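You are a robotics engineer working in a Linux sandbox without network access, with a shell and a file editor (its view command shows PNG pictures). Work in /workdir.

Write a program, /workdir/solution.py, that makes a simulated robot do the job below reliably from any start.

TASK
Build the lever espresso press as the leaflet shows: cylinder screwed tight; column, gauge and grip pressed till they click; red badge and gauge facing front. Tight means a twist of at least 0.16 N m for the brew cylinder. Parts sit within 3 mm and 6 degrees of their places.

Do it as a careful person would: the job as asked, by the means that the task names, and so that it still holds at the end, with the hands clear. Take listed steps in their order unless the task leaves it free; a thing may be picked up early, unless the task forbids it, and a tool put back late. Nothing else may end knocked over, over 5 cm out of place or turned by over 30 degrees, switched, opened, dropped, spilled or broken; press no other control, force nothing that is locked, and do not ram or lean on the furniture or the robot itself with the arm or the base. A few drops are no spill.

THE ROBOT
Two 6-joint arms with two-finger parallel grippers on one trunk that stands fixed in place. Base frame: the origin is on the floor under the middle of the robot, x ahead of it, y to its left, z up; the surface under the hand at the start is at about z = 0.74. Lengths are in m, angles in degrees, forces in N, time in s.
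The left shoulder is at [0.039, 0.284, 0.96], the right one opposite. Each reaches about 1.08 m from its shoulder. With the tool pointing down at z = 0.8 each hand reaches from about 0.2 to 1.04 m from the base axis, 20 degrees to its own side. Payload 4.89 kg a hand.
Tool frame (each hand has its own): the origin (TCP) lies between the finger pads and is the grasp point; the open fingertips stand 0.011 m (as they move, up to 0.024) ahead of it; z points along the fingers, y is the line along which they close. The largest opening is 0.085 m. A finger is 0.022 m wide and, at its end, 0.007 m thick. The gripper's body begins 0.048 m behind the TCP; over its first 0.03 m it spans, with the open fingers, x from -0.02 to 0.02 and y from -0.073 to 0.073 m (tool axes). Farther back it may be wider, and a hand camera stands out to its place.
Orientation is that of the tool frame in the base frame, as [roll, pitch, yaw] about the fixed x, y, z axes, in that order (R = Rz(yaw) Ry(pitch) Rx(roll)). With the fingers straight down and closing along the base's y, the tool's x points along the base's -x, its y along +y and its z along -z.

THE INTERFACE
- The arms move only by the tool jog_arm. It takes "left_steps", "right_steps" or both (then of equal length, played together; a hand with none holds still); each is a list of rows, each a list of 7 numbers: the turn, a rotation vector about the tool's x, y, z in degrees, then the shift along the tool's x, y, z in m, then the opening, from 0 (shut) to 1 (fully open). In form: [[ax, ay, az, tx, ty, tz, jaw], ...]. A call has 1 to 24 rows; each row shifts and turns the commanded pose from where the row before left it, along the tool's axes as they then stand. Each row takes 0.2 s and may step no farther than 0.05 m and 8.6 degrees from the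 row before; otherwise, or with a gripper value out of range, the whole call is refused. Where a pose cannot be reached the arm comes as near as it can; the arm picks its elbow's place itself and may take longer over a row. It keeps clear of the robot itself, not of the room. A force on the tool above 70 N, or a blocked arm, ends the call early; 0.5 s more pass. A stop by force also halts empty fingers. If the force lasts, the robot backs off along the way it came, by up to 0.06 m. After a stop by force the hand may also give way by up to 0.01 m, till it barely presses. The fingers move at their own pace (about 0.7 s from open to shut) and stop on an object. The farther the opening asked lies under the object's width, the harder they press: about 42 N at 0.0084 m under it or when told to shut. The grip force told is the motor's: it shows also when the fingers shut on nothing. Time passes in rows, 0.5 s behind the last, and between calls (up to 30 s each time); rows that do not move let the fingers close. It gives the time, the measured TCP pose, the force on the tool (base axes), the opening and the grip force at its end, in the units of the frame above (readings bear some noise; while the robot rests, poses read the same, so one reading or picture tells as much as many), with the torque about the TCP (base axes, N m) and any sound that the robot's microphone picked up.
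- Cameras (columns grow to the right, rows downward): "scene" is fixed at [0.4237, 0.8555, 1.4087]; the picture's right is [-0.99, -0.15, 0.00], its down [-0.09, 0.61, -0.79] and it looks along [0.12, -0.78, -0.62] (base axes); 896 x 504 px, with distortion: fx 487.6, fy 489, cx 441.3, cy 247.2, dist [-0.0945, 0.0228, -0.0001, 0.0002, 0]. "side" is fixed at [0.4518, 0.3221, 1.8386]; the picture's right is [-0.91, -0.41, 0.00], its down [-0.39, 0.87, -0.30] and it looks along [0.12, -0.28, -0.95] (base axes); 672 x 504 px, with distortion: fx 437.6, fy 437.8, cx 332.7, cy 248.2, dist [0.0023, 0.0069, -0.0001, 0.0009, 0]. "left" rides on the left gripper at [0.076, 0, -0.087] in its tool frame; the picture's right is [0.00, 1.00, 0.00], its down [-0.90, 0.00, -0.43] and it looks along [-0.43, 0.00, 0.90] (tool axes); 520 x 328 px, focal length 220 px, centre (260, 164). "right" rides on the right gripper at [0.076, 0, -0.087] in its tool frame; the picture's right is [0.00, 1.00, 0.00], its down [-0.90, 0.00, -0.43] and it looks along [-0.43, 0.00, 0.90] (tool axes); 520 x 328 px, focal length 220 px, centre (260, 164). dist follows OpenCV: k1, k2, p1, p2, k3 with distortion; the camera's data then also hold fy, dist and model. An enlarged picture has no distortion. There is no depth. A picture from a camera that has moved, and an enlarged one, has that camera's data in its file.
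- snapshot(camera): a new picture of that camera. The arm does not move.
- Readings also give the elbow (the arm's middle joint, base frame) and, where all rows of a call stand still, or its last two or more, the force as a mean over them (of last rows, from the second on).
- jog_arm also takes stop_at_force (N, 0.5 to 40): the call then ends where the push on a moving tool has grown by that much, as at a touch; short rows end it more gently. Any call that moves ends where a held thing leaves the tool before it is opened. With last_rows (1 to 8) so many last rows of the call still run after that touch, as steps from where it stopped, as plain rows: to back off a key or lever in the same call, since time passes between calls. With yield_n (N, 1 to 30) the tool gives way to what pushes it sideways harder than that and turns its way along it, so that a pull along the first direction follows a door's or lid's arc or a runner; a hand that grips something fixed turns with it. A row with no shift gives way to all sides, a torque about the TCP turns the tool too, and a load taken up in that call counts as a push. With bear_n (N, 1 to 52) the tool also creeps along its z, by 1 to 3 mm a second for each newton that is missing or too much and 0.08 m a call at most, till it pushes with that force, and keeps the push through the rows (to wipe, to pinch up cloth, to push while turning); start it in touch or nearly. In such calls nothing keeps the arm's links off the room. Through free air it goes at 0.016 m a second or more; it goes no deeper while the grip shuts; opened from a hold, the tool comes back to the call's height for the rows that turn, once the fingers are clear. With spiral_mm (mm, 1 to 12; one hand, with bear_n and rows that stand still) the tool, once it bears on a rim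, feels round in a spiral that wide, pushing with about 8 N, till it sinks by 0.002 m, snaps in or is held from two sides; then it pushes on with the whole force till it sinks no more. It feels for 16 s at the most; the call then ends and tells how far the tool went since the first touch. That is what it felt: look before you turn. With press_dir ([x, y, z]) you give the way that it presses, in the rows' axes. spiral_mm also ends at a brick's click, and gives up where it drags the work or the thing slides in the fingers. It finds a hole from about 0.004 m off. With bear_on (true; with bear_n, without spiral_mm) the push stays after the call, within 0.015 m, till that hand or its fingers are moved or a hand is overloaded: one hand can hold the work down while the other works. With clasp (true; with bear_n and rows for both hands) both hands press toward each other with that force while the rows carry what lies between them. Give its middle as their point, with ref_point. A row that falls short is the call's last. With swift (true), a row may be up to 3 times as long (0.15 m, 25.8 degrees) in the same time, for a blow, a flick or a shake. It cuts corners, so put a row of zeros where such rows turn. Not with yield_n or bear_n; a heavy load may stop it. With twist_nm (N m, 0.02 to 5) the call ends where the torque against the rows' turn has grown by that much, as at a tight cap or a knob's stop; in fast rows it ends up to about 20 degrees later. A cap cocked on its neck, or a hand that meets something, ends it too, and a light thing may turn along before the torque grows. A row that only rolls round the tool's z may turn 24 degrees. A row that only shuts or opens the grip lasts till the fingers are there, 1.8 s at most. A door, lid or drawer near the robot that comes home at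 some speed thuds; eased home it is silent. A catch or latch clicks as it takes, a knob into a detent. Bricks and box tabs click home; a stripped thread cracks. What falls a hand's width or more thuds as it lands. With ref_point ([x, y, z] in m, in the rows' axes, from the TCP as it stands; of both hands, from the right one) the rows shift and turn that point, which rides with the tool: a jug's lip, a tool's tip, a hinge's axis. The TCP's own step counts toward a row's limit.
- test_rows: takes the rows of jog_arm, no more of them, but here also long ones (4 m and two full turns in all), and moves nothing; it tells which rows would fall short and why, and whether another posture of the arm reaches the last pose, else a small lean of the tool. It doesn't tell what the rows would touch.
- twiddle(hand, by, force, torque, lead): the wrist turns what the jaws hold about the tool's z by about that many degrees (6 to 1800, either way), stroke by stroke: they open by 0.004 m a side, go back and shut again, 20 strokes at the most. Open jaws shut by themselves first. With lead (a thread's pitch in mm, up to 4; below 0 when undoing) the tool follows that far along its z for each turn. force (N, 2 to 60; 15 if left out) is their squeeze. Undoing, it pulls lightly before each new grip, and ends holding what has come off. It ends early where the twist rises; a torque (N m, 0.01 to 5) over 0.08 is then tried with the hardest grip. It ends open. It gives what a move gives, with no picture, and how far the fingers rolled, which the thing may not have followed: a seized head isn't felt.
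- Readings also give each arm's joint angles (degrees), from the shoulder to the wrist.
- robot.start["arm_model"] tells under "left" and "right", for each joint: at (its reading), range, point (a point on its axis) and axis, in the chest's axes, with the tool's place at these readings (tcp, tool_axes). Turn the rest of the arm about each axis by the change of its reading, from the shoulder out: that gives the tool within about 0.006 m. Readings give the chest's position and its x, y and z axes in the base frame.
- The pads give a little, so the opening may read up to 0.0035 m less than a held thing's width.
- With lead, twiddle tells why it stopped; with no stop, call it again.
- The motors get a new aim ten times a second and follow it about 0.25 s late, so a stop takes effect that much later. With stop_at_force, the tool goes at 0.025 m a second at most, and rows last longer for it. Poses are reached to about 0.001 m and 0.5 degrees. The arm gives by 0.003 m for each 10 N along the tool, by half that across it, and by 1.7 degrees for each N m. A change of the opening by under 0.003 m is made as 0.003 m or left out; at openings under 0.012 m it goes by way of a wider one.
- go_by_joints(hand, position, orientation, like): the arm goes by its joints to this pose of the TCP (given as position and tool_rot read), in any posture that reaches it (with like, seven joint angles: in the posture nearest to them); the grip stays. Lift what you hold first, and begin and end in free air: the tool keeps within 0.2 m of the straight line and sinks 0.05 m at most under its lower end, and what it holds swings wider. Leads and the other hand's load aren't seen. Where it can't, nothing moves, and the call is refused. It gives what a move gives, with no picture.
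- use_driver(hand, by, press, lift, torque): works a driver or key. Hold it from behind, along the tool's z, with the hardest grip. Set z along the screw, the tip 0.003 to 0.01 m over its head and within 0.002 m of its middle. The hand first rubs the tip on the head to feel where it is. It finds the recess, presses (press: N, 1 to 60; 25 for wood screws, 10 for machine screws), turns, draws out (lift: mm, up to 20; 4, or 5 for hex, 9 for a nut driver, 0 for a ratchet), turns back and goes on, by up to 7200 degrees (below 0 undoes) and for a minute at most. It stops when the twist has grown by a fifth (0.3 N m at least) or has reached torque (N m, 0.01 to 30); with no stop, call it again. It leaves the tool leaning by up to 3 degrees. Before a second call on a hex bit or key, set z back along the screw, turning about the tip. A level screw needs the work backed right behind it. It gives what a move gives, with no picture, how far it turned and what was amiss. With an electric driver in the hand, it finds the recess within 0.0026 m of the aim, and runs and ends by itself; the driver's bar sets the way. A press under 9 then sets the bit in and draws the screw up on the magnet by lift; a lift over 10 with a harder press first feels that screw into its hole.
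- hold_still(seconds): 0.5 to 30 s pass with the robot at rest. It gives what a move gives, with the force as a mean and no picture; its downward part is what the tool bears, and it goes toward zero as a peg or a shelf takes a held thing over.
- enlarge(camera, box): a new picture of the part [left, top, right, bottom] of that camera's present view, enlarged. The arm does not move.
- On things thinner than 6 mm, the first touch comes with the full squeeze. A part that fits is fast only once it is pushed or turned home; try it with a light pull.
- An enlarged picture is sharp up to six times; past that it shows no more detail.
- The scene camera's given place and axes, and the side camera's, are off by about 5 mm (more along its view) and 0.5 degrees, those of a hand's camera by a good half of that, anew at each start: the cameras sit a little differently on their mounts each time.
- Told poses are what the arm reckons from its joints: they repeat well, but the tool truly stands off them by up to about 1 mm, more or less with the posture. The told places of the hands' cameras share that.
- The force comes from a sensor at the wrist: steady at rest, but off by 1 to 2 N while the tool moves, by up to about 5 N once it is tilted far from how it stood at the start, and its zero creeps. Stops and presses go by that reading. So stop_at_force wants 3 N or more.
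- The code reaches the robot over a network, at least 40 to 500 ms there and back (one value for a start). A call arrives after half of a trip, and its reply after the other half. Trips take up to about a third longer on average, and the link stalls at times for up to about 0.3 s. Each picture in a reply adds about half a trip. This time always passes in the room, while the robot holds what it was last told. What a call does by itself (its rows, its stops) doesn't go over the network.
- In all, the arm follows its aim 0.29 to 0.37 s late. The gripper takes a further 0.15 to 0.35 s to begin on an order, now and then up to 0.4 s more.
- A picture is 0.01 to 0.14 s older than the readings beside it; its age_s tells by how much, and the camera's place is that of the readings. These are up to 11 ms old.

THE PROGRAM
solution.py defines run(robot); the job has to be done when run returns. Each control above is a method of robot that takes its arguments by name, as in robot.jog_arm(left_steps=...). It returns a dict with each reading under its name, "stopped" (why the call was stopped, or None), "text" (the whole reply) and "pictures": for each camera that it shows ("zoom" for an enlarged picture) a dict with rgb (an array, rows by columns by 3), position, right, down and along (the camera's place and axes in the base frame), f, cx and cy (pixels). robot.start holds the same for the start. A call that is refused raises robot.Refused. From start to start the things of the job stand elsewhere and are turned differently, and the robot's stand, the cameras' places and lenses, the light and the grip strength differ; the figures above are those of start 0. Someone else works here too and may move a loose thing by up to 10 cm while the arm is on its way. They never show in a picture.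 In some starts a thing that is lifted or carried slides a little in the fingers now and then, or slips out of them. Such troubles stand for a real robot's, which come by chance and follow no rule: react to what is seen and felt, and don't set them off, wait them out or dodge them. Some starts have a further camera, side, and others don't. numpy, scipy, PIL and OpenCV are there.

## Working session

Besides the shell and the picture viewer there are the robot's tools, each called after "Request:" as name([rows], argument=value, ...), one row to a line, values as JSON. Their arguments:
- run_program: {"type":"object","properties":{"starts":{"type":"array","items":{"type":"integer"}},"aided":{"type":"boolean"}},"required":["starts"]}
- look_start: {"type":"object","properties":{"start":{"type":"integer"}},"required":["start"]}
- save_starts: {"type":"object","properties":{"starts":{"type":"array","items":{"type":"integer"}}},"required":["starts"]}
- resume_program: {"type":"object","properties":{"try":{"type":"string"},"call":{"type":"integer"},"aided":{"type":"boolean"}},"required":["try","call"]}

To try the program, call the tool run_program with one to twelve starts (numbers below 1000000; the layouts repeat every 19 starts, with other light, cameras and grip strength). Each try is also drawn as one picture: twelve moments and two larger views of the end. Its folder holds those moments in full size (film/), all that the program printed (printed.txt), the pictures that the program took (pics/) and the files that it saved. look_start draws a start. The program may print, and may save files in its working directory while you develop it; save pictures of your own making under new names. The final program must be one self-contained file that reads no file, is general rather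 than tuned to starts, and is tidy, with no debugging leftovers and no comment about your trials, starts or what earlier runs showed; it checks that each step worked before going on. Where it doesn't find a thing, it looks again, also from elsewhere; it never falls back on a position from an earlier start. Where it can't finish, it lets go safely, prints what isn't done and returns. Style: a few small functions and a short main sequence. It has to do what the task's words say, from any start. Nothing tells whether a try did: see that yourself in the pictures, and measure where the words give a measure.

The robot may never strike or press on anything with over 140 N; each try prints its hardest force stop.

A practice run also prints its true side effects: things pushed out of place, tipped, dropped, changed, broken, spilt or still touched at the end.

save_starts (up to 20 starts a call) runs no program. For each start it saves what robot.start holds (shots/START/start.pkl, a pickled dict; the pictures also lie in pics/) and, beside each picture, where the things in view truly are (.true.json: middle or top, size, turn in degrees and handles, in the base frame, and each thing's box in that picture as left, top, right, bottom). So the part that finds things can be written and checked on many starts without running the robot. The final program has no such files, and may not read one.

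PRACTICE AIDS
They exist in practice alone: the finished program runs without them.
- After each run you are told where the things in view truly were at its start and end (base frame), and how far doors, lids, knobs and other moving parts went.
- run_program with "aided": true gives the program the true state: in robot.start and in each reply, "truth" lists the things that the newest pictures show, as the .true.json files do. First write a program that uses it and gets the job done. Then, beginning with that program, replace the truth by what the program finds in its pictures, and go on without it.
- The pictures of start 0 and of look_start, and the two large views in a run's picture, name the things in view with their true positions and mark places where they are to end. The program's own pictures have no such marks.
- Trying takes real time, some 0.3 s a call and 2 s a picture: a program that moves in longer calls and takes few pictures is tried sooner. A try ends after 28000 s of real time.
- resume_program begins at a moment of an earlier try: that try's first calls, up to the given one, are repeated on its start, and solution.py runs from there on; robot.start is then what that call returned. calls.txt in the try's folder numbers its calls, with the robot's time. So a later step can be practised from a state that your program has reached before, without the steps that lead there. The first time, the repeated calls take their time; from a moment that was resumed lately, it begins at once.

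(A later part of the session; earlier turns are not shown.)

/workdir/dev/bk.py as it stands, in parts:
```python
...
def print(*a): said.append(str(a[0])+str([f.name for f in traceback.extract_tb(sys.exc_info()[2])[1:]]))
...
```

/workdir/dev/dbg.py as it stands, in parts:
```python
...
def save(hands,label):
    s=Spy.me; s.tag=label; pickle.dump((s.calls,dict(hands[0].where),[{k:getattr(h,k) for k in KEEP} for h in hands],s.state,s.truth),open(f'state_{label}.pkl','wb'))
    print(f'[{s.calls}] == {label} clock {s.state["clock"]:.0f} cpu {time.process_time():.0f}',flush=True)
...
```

```bash
cd /workdir && python3 - <<'E'
from PIL import Image
import glob
fs=sorted(glob.glob('runs/064_start88/film/*.png'))
ims=[Image.open(f) for f in fs]
w,h=ims[0].size;print(w,h)
box=(int(.18*w),int(.48*h),int(.52*w),int(.95*h))
cr=[i.crop(box).resize((420,330)) for i in ims]
m=Image.new('RGB',(420*4,330*3))
for k,c in enumerate(cr): m.paste(c,(420*(k%4),330*(k//4)))
m.save('/tmp/b.png')
E
grep -rl "frame board" shots/*/pics/*.true.json 2>/dev/null | head -3; ls shots | head -50
```

```text
640 400
shots/0/pics/000_left.true.json
shots/0/pics/000_right.true.json
shots/0/pics/000_scene.true.json
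0
1
10
11
12
13
14
15
16
17
18
2
3
4
5
6
7
8
9
```

View /tmp/b.png

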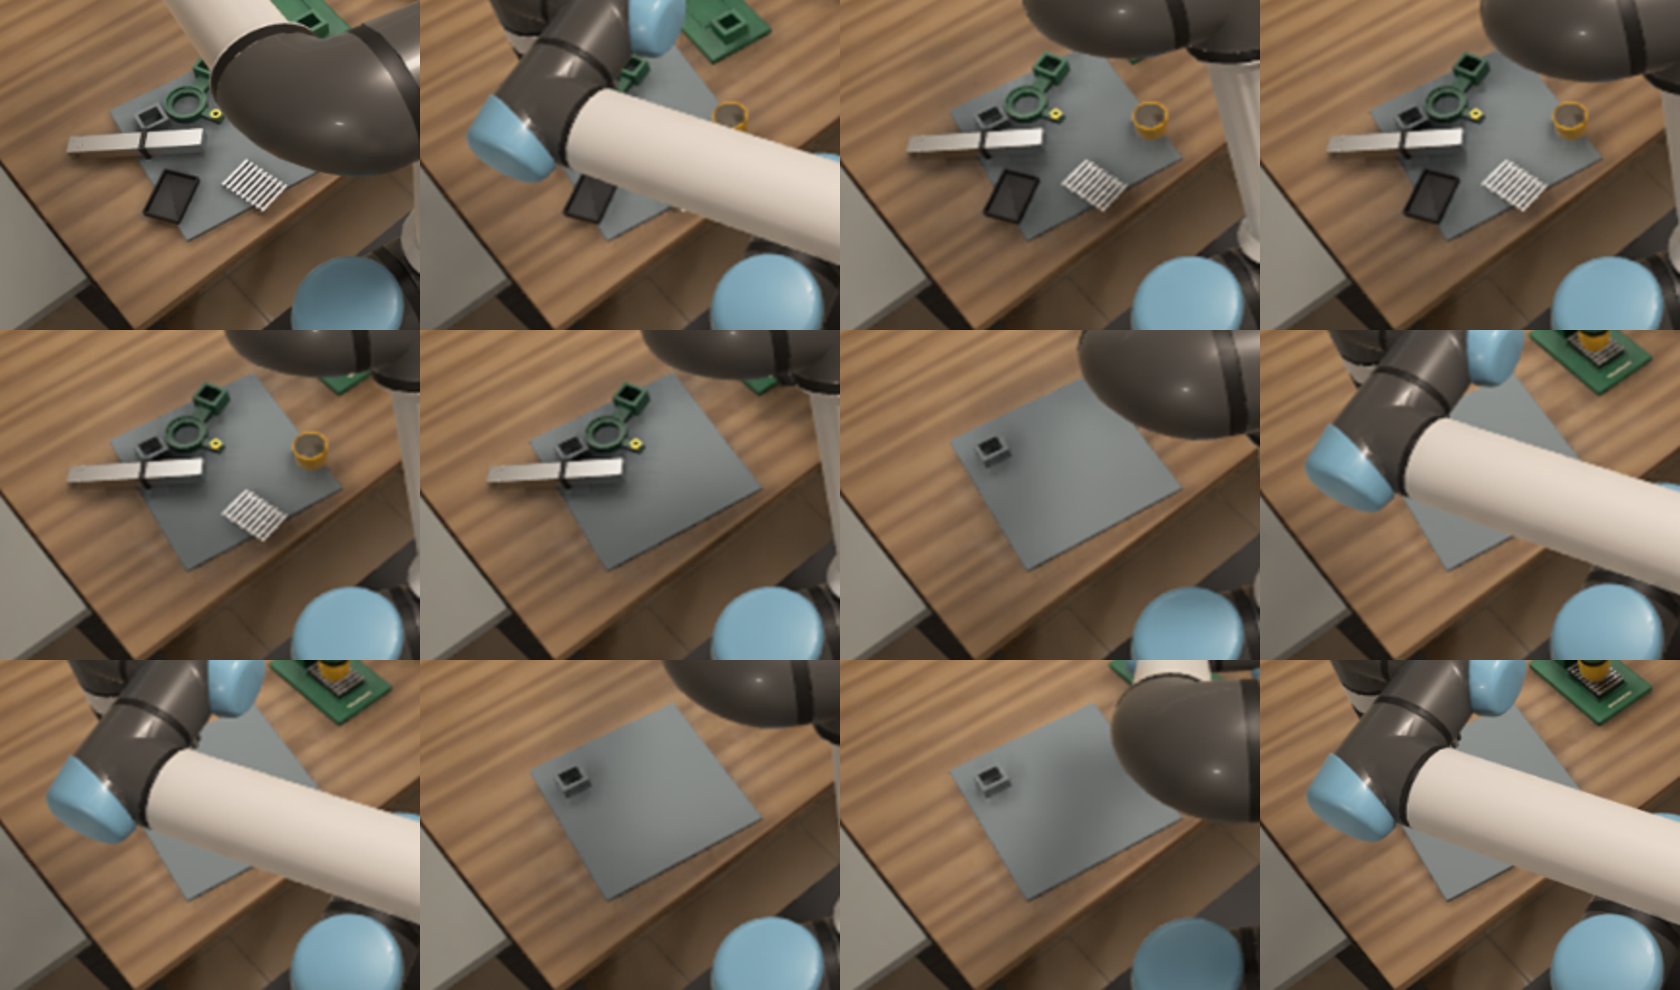

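Request:
run_program(starts=[93,94,95,96])

```text
start 93: the program ran to its end; ended at 1693 s after 806 calls; force stops 0; side effects: none; picture: runs/066_start93/film.png
truly, at the start (base frame, m): press foot middle [0.716, 0.042, 0.765], turned 95.0 degrees; drip pan middle [0.485, 0.382, 0.757], turned -125.0 degrees; drip grate middle [0.56, 0.241, 0.753], turned 4.0 degrees; enamel beaker middle [0.496, 0.116, 0.765], turned -157.0 degrees; brew arm middle [0.715, 0.238, 0.766], turned 32.0 degrees; press basket middle [0.523, -0.208, 0.764], turned -92.0 degrees; shower plate middle [0.536, -0.285, 0.753], turned -24.0 degrees; heat sleeve middle [0.607, -0.175, 0.764], turned -62.0 degrees; piston middle [0.608, -0.301, 0.782], turned -92.0 degrees; lever middle [0.679, -0.287, 0.759], turned -2.0 degrees; hinge pin middle [0.729, -0.363, 0.758], turned 178.0 degrees; column middle [0.76, 0.399, 0.762], turned -174.0 degrees; brew cylinder middle [0.521, -0.383, 0.777], turned -92.0 degrees; pressure gauge middle [0.656, -0.422, 0.758], turned 174.0 degrees; lever grip middle [0.733, -0.242, 0.762], turned -2.0 degrees; frame board middle [0.596, 0.284, 0.757], turned -95.0 degrees
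truly, at the end (base frame, m): press foot middle [0.554, -0.01, 0.765], turned -90.0 degrees; drip pan middle [0.537, -0.01, 0.766], turned -90.0 degrees; drip grate middle [0.537, -0.01, 0.773], turned 91.0 degrees; enamel beaker middle [0.537, -0.011, 0.803], turned -43.0 degrees; brew arm middle [0.568, -0.026, 0.869], turned -90.0 degrees; press basket middle [0.536, -0.01, 0.858], turned -70.0 degrees; shower plate middle [0.536, -0.01, 0.873], turned -9.0 degrees; heat sleeve middle [0.536, -0.01, 0.897], turned -48.0 degrees; piston middle [0.536, -0.011, 0.911], turned -66.0 degrees; lever middle [0.543, -0.01, 0.953], turned -90.0 degrees; hinge pin middle [0.612, -0.019, 0.955], turned 170.0 degrees; column middle [0.612, -0.01, 0.863], turned -90.0 degrees; brew cylinder middle [0.536, -0.01, 0.893], turned 133.0 degrees; pressure gauge middle [0.537, -0.066, 0.892], turned -89.0 degrees; lever grip middle [0.462, -0.01, 0.951], turned -90.0 degrees; lever board middle [0.62, -0.301, 0.749], turned -92.0 degrees
The press is built.

start 94: the program ran to its end; ended at 1719 s after 818 calls; force stops 0; side effects: none; picture: runs/066_start94/film.png
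truly, at the start (base frame, m): press foot middle [0.762, 0.018, 0.765], turned -91.0 degrees; drip pan middle [0.855, 0.357, 0.755], turned 1.0 degrees; drip grate middle [0.624, 0.379, 0.753], turned -81.0 degrees; enamel beaker middle [0.519, 0.211, 0.765], turned 93.0 degrees; brew arm middle [0.749, 0.221, 0.766], turned -17.0 degrees; press basket middle [0.635, -0.119, 0.764], turned -95.0 degrees; shower plate middle [0.602, -0.205, 0.753], turned 19.0 degrees; heat sleeve middle [0.724, -0.13, 0.764], turned -95.0 degrees; piston middle [0.692, -0.267, 0.782], turned 167.0 degrees; lever middle [0.785, -0.208, 0.759], turned -5.0 degrees; hinge pin middle [0.831, -0.287, 0.758], turned 175.0 degrees; column middle [0.811, 0.442, 0.762], turned 88.0 degrees; brew cylinder middle [0.559, -0.348, 0.772], turned -156.0 degrees; pressure gauge middle [0.7, -0.332, 0.758], turned -105.0 degrees; lever grip middle [0.842, -0.166, 0.762], turned -5.0 degrees; frame board middle [0.707, 0.292, 0.757], turned -88.0 degrees
truly, at the end (base frame, m): press foot middle [0.617, 0.036, 0.765], turned -90.0 degrees; drip pan middle [0.599, 0.036, 0.766], turned -90.0 degrees; drip grate middle [0.6, 0.035, 0.773], turned -90.0 degrees; enamel beaker middle [0.6, 0.035, 0.803], turned 78.0 degrees; brew arm middle [0.63, 0.02, 0.869], turned -90.0 degrees; press basket middle [0.599, 0.036, 0.858], turned -85.0 degrees; shower plate middle [0.599, 0.036, 0.873], turned 42.0 degrees; heat sleeve middle [0.599, 0.036, 0.897], turned -83.0 degrees; piston middle [0.599, 0.036, 0.911], turned -159.0 degrees; lever middle [0.606, 0.037, 0.953], turned -90.0 degrees; hinge pin middle [0.674, 0.026, 0.955], turned 9.0 degrees; column middle [0.675, 0.036, 0.863], turned -90.0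 degrees; brew cylinder middle [0.599, 0.036, 0.893], turned 71.0 degrees; pressure gauge middle [0.599, -0.02, 0.892], turned -90.0 degrees; lever grip middle [0.525, 0.037, 0.951], turned -90.0 degrees
Trouble: the column or its seat is not where it should be.
The press is built.

start 95: the program ran to its end; ended at 1754 s after 796 calls; force stops 0; side effects: none; picture: runs/066_start95/film.png
truly, at the start (base frame, m): press foot middle [0.715, 0.056, 0.765], turned -104.0 degrees; drip pan middle [0.656, 0.422, 0.757], turned 158.0 degrees; drip grate middle [0.533, 0.433, 0.75], turned 114.0 degrees; enamel beaker middle [0.465, 0.251, 0.765], turned 85.0 degrees; brew arm middle [0.8, 0.232, 0.766], turned 23.0 degrees; press basket middle [0.507, -0.113, 0.762], turned -32.0 degrees; shower plate middle [0.688, -0.353, 0.753], turned 128.0 degrees; heat sleeve middle [0.625, -0.099, 0.762], turned -7.0 degrees; piston middle [0.668, -0.261, 0.782], turned 152.0 degrees; lever middle [0.713, -0.224, 0.759], turned 0.0 degrees; hinge pin middle [0.766, -0.298, 0.758], turned -180.0 degrees; column middle [0.661, 0.284, 0.766], turned -153.0 degrees; brew cylinder middle [0.567, -0.219, 0.777], turned 159.0 degrees; pressure gauge middle [0.805, -0.369, 0.754], turned -142.0 degrees; lever grip middle [0.766, -0.177, 0.762], turned 0.0 degrees; lever board middle [0.655, -0.24, 0.749], turned -90.0 degrees
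truly, at the end (base frame, m): press foot middle [0.566, 0.036, 0.765], turned -90.0 degrees; drip pan middle [0.549, 0.035, 0.766], turned 90.0 degrees; drip grate middle [0.549, 0.035, 0.773], turned 90.0 degrees; enamel beaker middle [0.549, 0.035, 0.803], turned 146.0 degrees; brew arm middle [0.579, 0.019, 0.869], turned -90.0 degrees; press basket middle [0.549, 0.036, 0.858], turned -24.0 degrees; shower plate middle [0.548, 0.035, 0.873], turned 173.0 degrees; heat sleeve middle [0.548, 0.036, 0.897], turned -27.0 degrees; piston middle [0.548, 0.036, 0.911], turned 177.0 degrees; lever middle [0.555, 0.035, 0.953], turned -90.0 degrees; hinge pin middle [0.624, 0.025, 0.955], turned 170.0 degrees; column middle [0.624, 0.035, 0.863], turned -90.0 degrees; brew cylinder middle [0.548, 0.036, 0.893], turned 16.0 degrees; pressure gauge middle [0.548, -0.02, 0.892], turned -91.0 degrees; lever grip middle [0.474, 0.035, 0.951], turned -90.0 degrees; lever board middle [0.655, -0.24, 0.749], turned -90.0 degrees
The press is built.

start 96: the program ran to its end; ended at 2121 s after 894 calls; force stops 0; side effects: none; picture: runs/066_start96/film.png
truly, at the start (base frame, m): press foot middle [0.774, 0.033, 0.765], turned 42.0 degrees; drip pan middle [0.616, 0.45, 0.757], turned 6.0 degrees; drip grate middle [0.597, 0.318, 0.753], turned -90.0 degrees; enamel beaker middle [0.56, 0.217, 0.774], turned 75.0 degrees; brew arm middle [0.735, 0.244, 0.766], turned -61.0 degrees; press basket middle [0.607, -0.157, 0.764], turned 61.0 degrees; shower plate middle [0.614, -0.247, 0.753], turned -89.0 degrees; heat sleeve middle [0.703, -0.163, 0.764], turned -89.0 degrees; piston middle [0.69, -0.243, 0.782], turned 96.0 degrees; lever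 middle [0.772, -0.234, 0.759], turned 1.0 degrees; hinge pin middle [0.826, -0.308, 0.758], turned -179.0 degrees; column middle [0.835, 0.394, 0.763], turned -31.0 degrees; brew cylinder middle [0.638, -0.344, 0.777], turned -53.0 degrees; pressure gauge middle [0.796, -0.361, 0.758], turned 8.0 degrees; lever grip middle [0.824, -0.186, 0.762], turned 1.0 degrees; frame board middle [0.682, 0.318, 0.757], turned -90.0 degrees
truly, at the end (base frame, m): press foot middle [0.615, 0.034, 0.765], turned -90.0 degrees; drip pan middle [0.598, 0.034, 0.766], turned -90.0 degrees; drip grate middle [0.599, 0.033, 0.773], turned -90.0 degrees; enamel beaker middle [0.598, 0.034, 0.803], turned 50.0 degrees; brew arm middle [0.629, 0.018, 0.869], turned -90.0 degrees; press basket middle [0.598, 0.034, 0.859], turned 77.0 degrees; shower plate middle [0.598, 0.035, 0.874], turned -47.0 degrees; heat sleeve middle [0.598, 0.034, 0.897], turned -92.0 degrees; piston middle [0.597, 0.034, 0.911], turned 133.0 degrees; lever middle [0.604, 0.034, 0.953], turned -90.0 degrees; hinge pin middle [0.673, 0.025, 0.955], turned 171.0 degrees; column middle [0.673, 0.034, 0.863], turned -90.0 degrees; brew cylinder middle [0.597, 0.034, 0.893], turned 179.0 degrees; pressure gauge middle [0.598, -0.022, 0.892], turned -89.0 degrees; lever grip middle [0.523, 0.033, 0.951], turned -90.0 degrees
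Trouble: the pan is not where it was.
Trouble: the grate slipped out of the fingers.
Trouble: the gauge slipped out of the fingers.
Trouble: the grip slipped out of the fingers.
The press is built.
```

View /workdir/runs/066_start96/film.png

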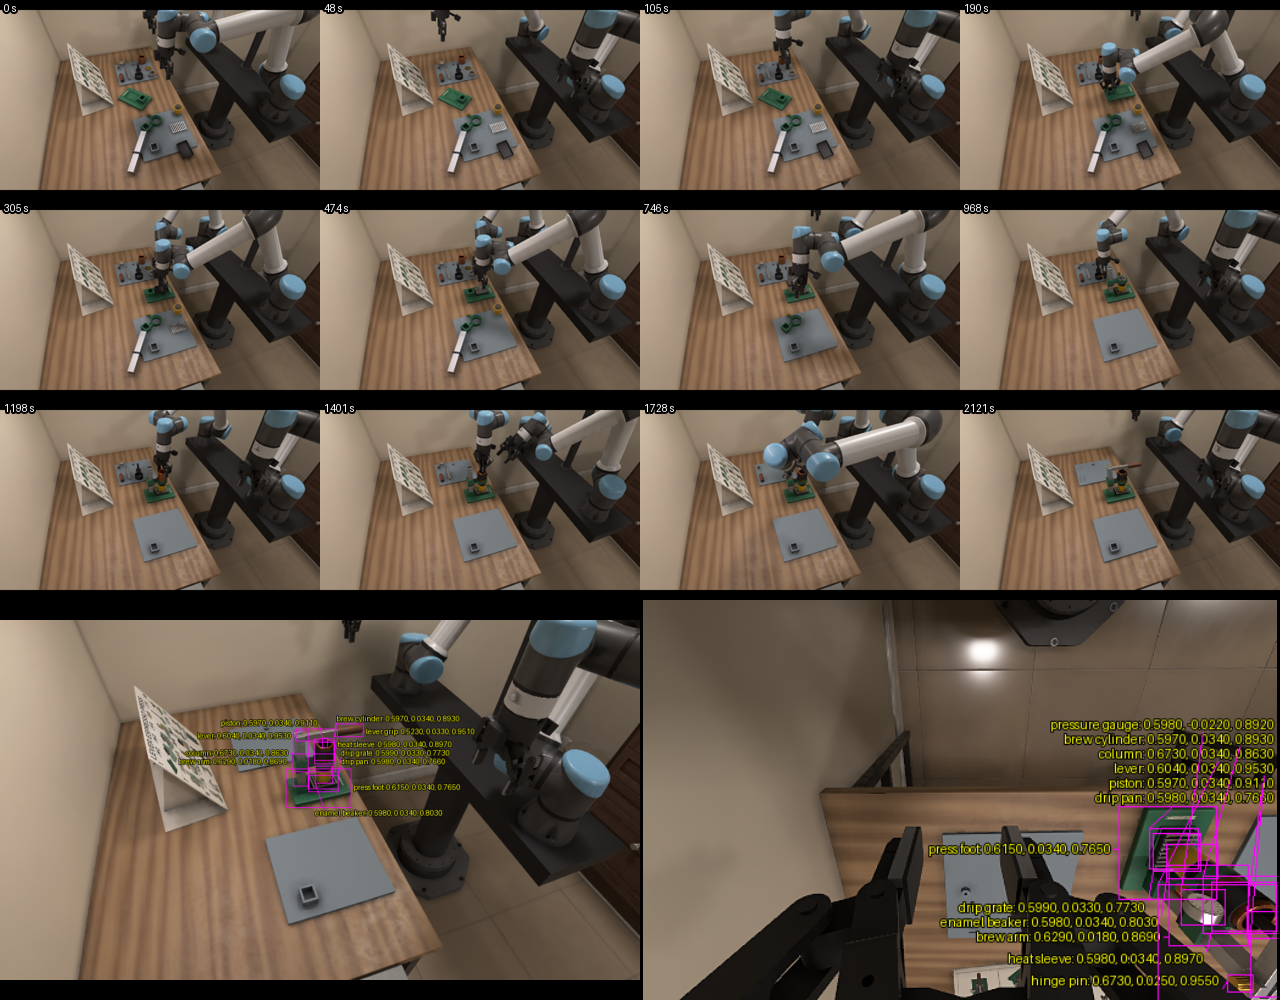

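```bash
cd /workdir && cmp solution.py runs/066_start96/solution.py && cmp solution.py runs/064_start85/solution.py && echo "same file as tried"
echo "--- file access / aids / leftovers"; grep -nE "\bopen\(|pickle|imwrite|\.save\(|np\.load|truth|sleep|TODO|debug|trial|earlier run|[Ss]tart [0-9]" solution.py
echo "--- imports"; grep -nE "^(import|from) " solution.py
echo "--- prints"; grep -n "print(" solution.py
echo "--- tight / click"; grep -nE "TIGHT|twiddle|twist_nm|click" solution.py
echo "--- tail"; tail -62 solution.py
```

```text
same file as tried
--- file access / aids / leftovers
441:        for trial in range(80):
442:            margin, (*out, A), (*back, B) = 0.02 if trial < 12 else 0.007, ways[0][-1], ways[1][-1]
447:            known = ways[trial % 2]
452:                steps = [way[-1] @ shift(z=-60)] if trial < 2 else line(self.side, way[-1], upright)
--- imports
7:from collections import Counter, namedtuple
8:from contextlib import suppress
9:from functools import cached_property, lru_cache
10:from itertools import product, takewhile
12:import cv2
13:import numpy as np
14:from scipy.ndimage import grey_dilation
15:from scipy.spatial import KDTree
16:from scipy.spatial.transform import Rotation
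--- prints
1903:            print(f'Trouble: {trouble}.')
1915:        print(f'Trouble: the {name} has been knocked.')
1946:        print('The press is built.')
1948:        print(f'Stopped: {trouble}. Not done: {", ".join(loose_parts(where)) or "the last check"}.')
--- tight / click
361:        self.built, self.fast = [], False  # the parts that are built in; whether the next has clicked or come tight
382:        self.where.fast |= any(sound in reply.get('text', '').partition('heard:')[2] for sound in ('snap', 'click'))
1736:    """Presses downward, harder and harder, till it clicks."""
1775:    reply = hand.jog([hand.tool @ turn(Z, a) for a in np.arange(step, degrees + 0.1, step)], bear_n=4, twist_nm=torque)
1809:    """Presses the grip on till it clicks, while the other hand backs the column with its shut fingers."""
1880:        raise Trouble(f'the {name} has not clicked')
--- tail

def build_up_to(hands, last):
    """Does the steps that are open up to this one. After trouble it begins anew from what is seen then."""
    where, troubles = hands[0].where, []
    while len(troubles) < 10 and troubles.count(NotFound) < 3:
        try:
            if troubles:
                draw_back(hands)
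            if troubles and where.built:
                locate_press(hands)
            for name in ORDER[:ORDER.index(last) + 1]:
                if name not in where.built:
                    assemble(hands, name)
            return
        except MISHAPS as trouble:
            print(f'Trouble: {trouble}.')
            troubles.append(type(trouble))
    raise Trouble(f'gave up after {len(troubles)} tries')


def review(hands):
    """Looks again at the parts that only stand on the foot, from the top down, and opens the steps of knocked ones."""
    where = hands[0].where
    for name in ('beaker', 'grate', 'pan'):
        views = views_of(hands, middle_of(where, name), 0.06, 2, 0.24, (70, 58), name)
        if not views or sits_right(views, where, name):
            return
        print(f'Trouble: the {name} has been knocked.')
        where.built.remove(name)


def clear_off(hands):
    """Puts down what is still held, and takes the hands away."""
    draw_back(hands)
    for hand in hands:
        with suppress(Trouble):
            if hand.held:
                put_aside(hands, hand.held)
    for hand in hands:
        with suppress(Trouble):
            if hand.held:
                hand.slide(pose(Z * (TABLE - hand.tool[2, 3])) @ hand.tool, step=0.01, stop_at_force=8)
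                let_go(hand)
    for hand in hands:
        with suppress(Trouble):
            hand.park()


def run(robot):
    where = Scene()
    hands = Hand(robot, 'left', where), Hand(robot, 'right', where)
    hands[0].other, hands[1].other = hands[::-1]
    try:
        explore(hands)
        for name in ORDER:
            build_up_to(hands, name)
        review(hands)
        build_up_to(hands, ORDER[-1])
        print('The press is built.')
    except (*MISHAPS, robot.Refused) as trouble:
        print(f'Stopped: {trouble}. Not done: {", ".join(loose_parts(where)) or "the last check"}.')
    clear_off(hands)
```

```bash
cd /workdir && sed -n 1770,1806p solution.py; echo ...; sed -n 1852,1887p solution.py
```

```text
    hand.slide(start, step=0.015, still=1)
    hand.settle(start, 0.6 * MM)
    hand.set_jaw(0)
    if abs(hand.width - 50) > 4:
        raise Trouble('the fingers missed the cylinder')
    reply = hand.jog([hand.tool @ turn(Z, a) for a in np.arange(step, degrees + 0.1, step)], bear_n=4, twist_nm=torque)
    return 'torque' in (reply['stopped'] or '')


def screw(hand):
    """Turns the cylinder briskly till it meets its gasket, then slowly till it is tight."""
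    hand.other.park()
    top = seat_of(hand.where, 'cylinder') @ shift(z=31 + fingertip(51))
    middle = easiest(hand, [top @ turn(Z, a) @ DOWN for a in (90, -90)], 62)
    hand.set_jaw(62)
    hand.go(middle @ shift(z=-40) @ turn(Z, -45))
    if not (any(stroke(hand, middle, 90, 5, 0.1) for _ in range(14))
            and any(stroke(hand, middle, 36, 1.5, 0.25) for _ in range(4))):
        raise Trouble('the cylinder did not come tight')
    hand.where.fast = True
    let_go(hand)


def move_both(hands, shifts):
    """Shifts both hands at once (base frame, m)."""
    reply = hands[0].robot.jog_arm(**{hand.name + '_steps': hand.rows([pose(by) @ hand.tool], 1)
                                      for hand, by in zip(hands, shifts)})
    for hand in hands:
        hand.read(reply)


def braces(where):
    """The tool's poses with its shut fingertips just behind the column's top."""
    tips = where['column'] @ shift(0, 12.8 + 11 + 4, 190)
    return [tips @ turn(Y, roll) @ turn(X, -lean) @ turn(Z, spin) @ shift(z=fingertip(0)) @ DOWN
            for roll, lean, spin in product((0, -20, 20, -35, 35), (0, 10, 20, 30), (90, -90))]

...
        return locate(hands, name)
    line_up(hand, name, leg.end)
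    insert(hand, name)
    if name == 'lever':  # against the back of the fork, where the holes meet
        hand.slide(pose(hand.where[name][:3, 2] * -4 * MM) @ hand.tool, step=0.5 * MM, stop_at_force=2.5, still=1)
    if name == 'gauge':
        bear_down(hand)
    if name == 'grip' and not hand.where.fast:
        squeeze_grip(hand)
    let_go(hand)


def assemble(hands, name):
    """Does what is left to do of one step of the leaflet, and makes sure of it."""
    where = hands[0].where
    find(hands, name)
    if not where.fast:
        for other in in_the_way(where, name):
            clear_away(hands, other)
            find(hands, name)
        short = {'column': 5, 'cylinder': 6}.get(name, 0)
        there = name not in ('gauge', 'lever', 'grip') and in_place(where, name, short)
        if not there or any(hand.held for hand in hands):
            bring(hands, name)
    hand = min(hands, key=lambda hand: norm(hand.tool[:3, 3] - middle_of(where, name)))
    if name in ('column', 'cylinder') and not where.fast:
        (press_column if name == 'column' else screw)(hand)
    if name in ('column', 'gauge', 'grip') and not where.fast:
        raise Trouble(f'the {name} has not clicked')
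    if name != 'foot':
        check(hand, name)
    where.built.append(name)
    where.fast = False


# ---------------------------------------------------------------- the job
```

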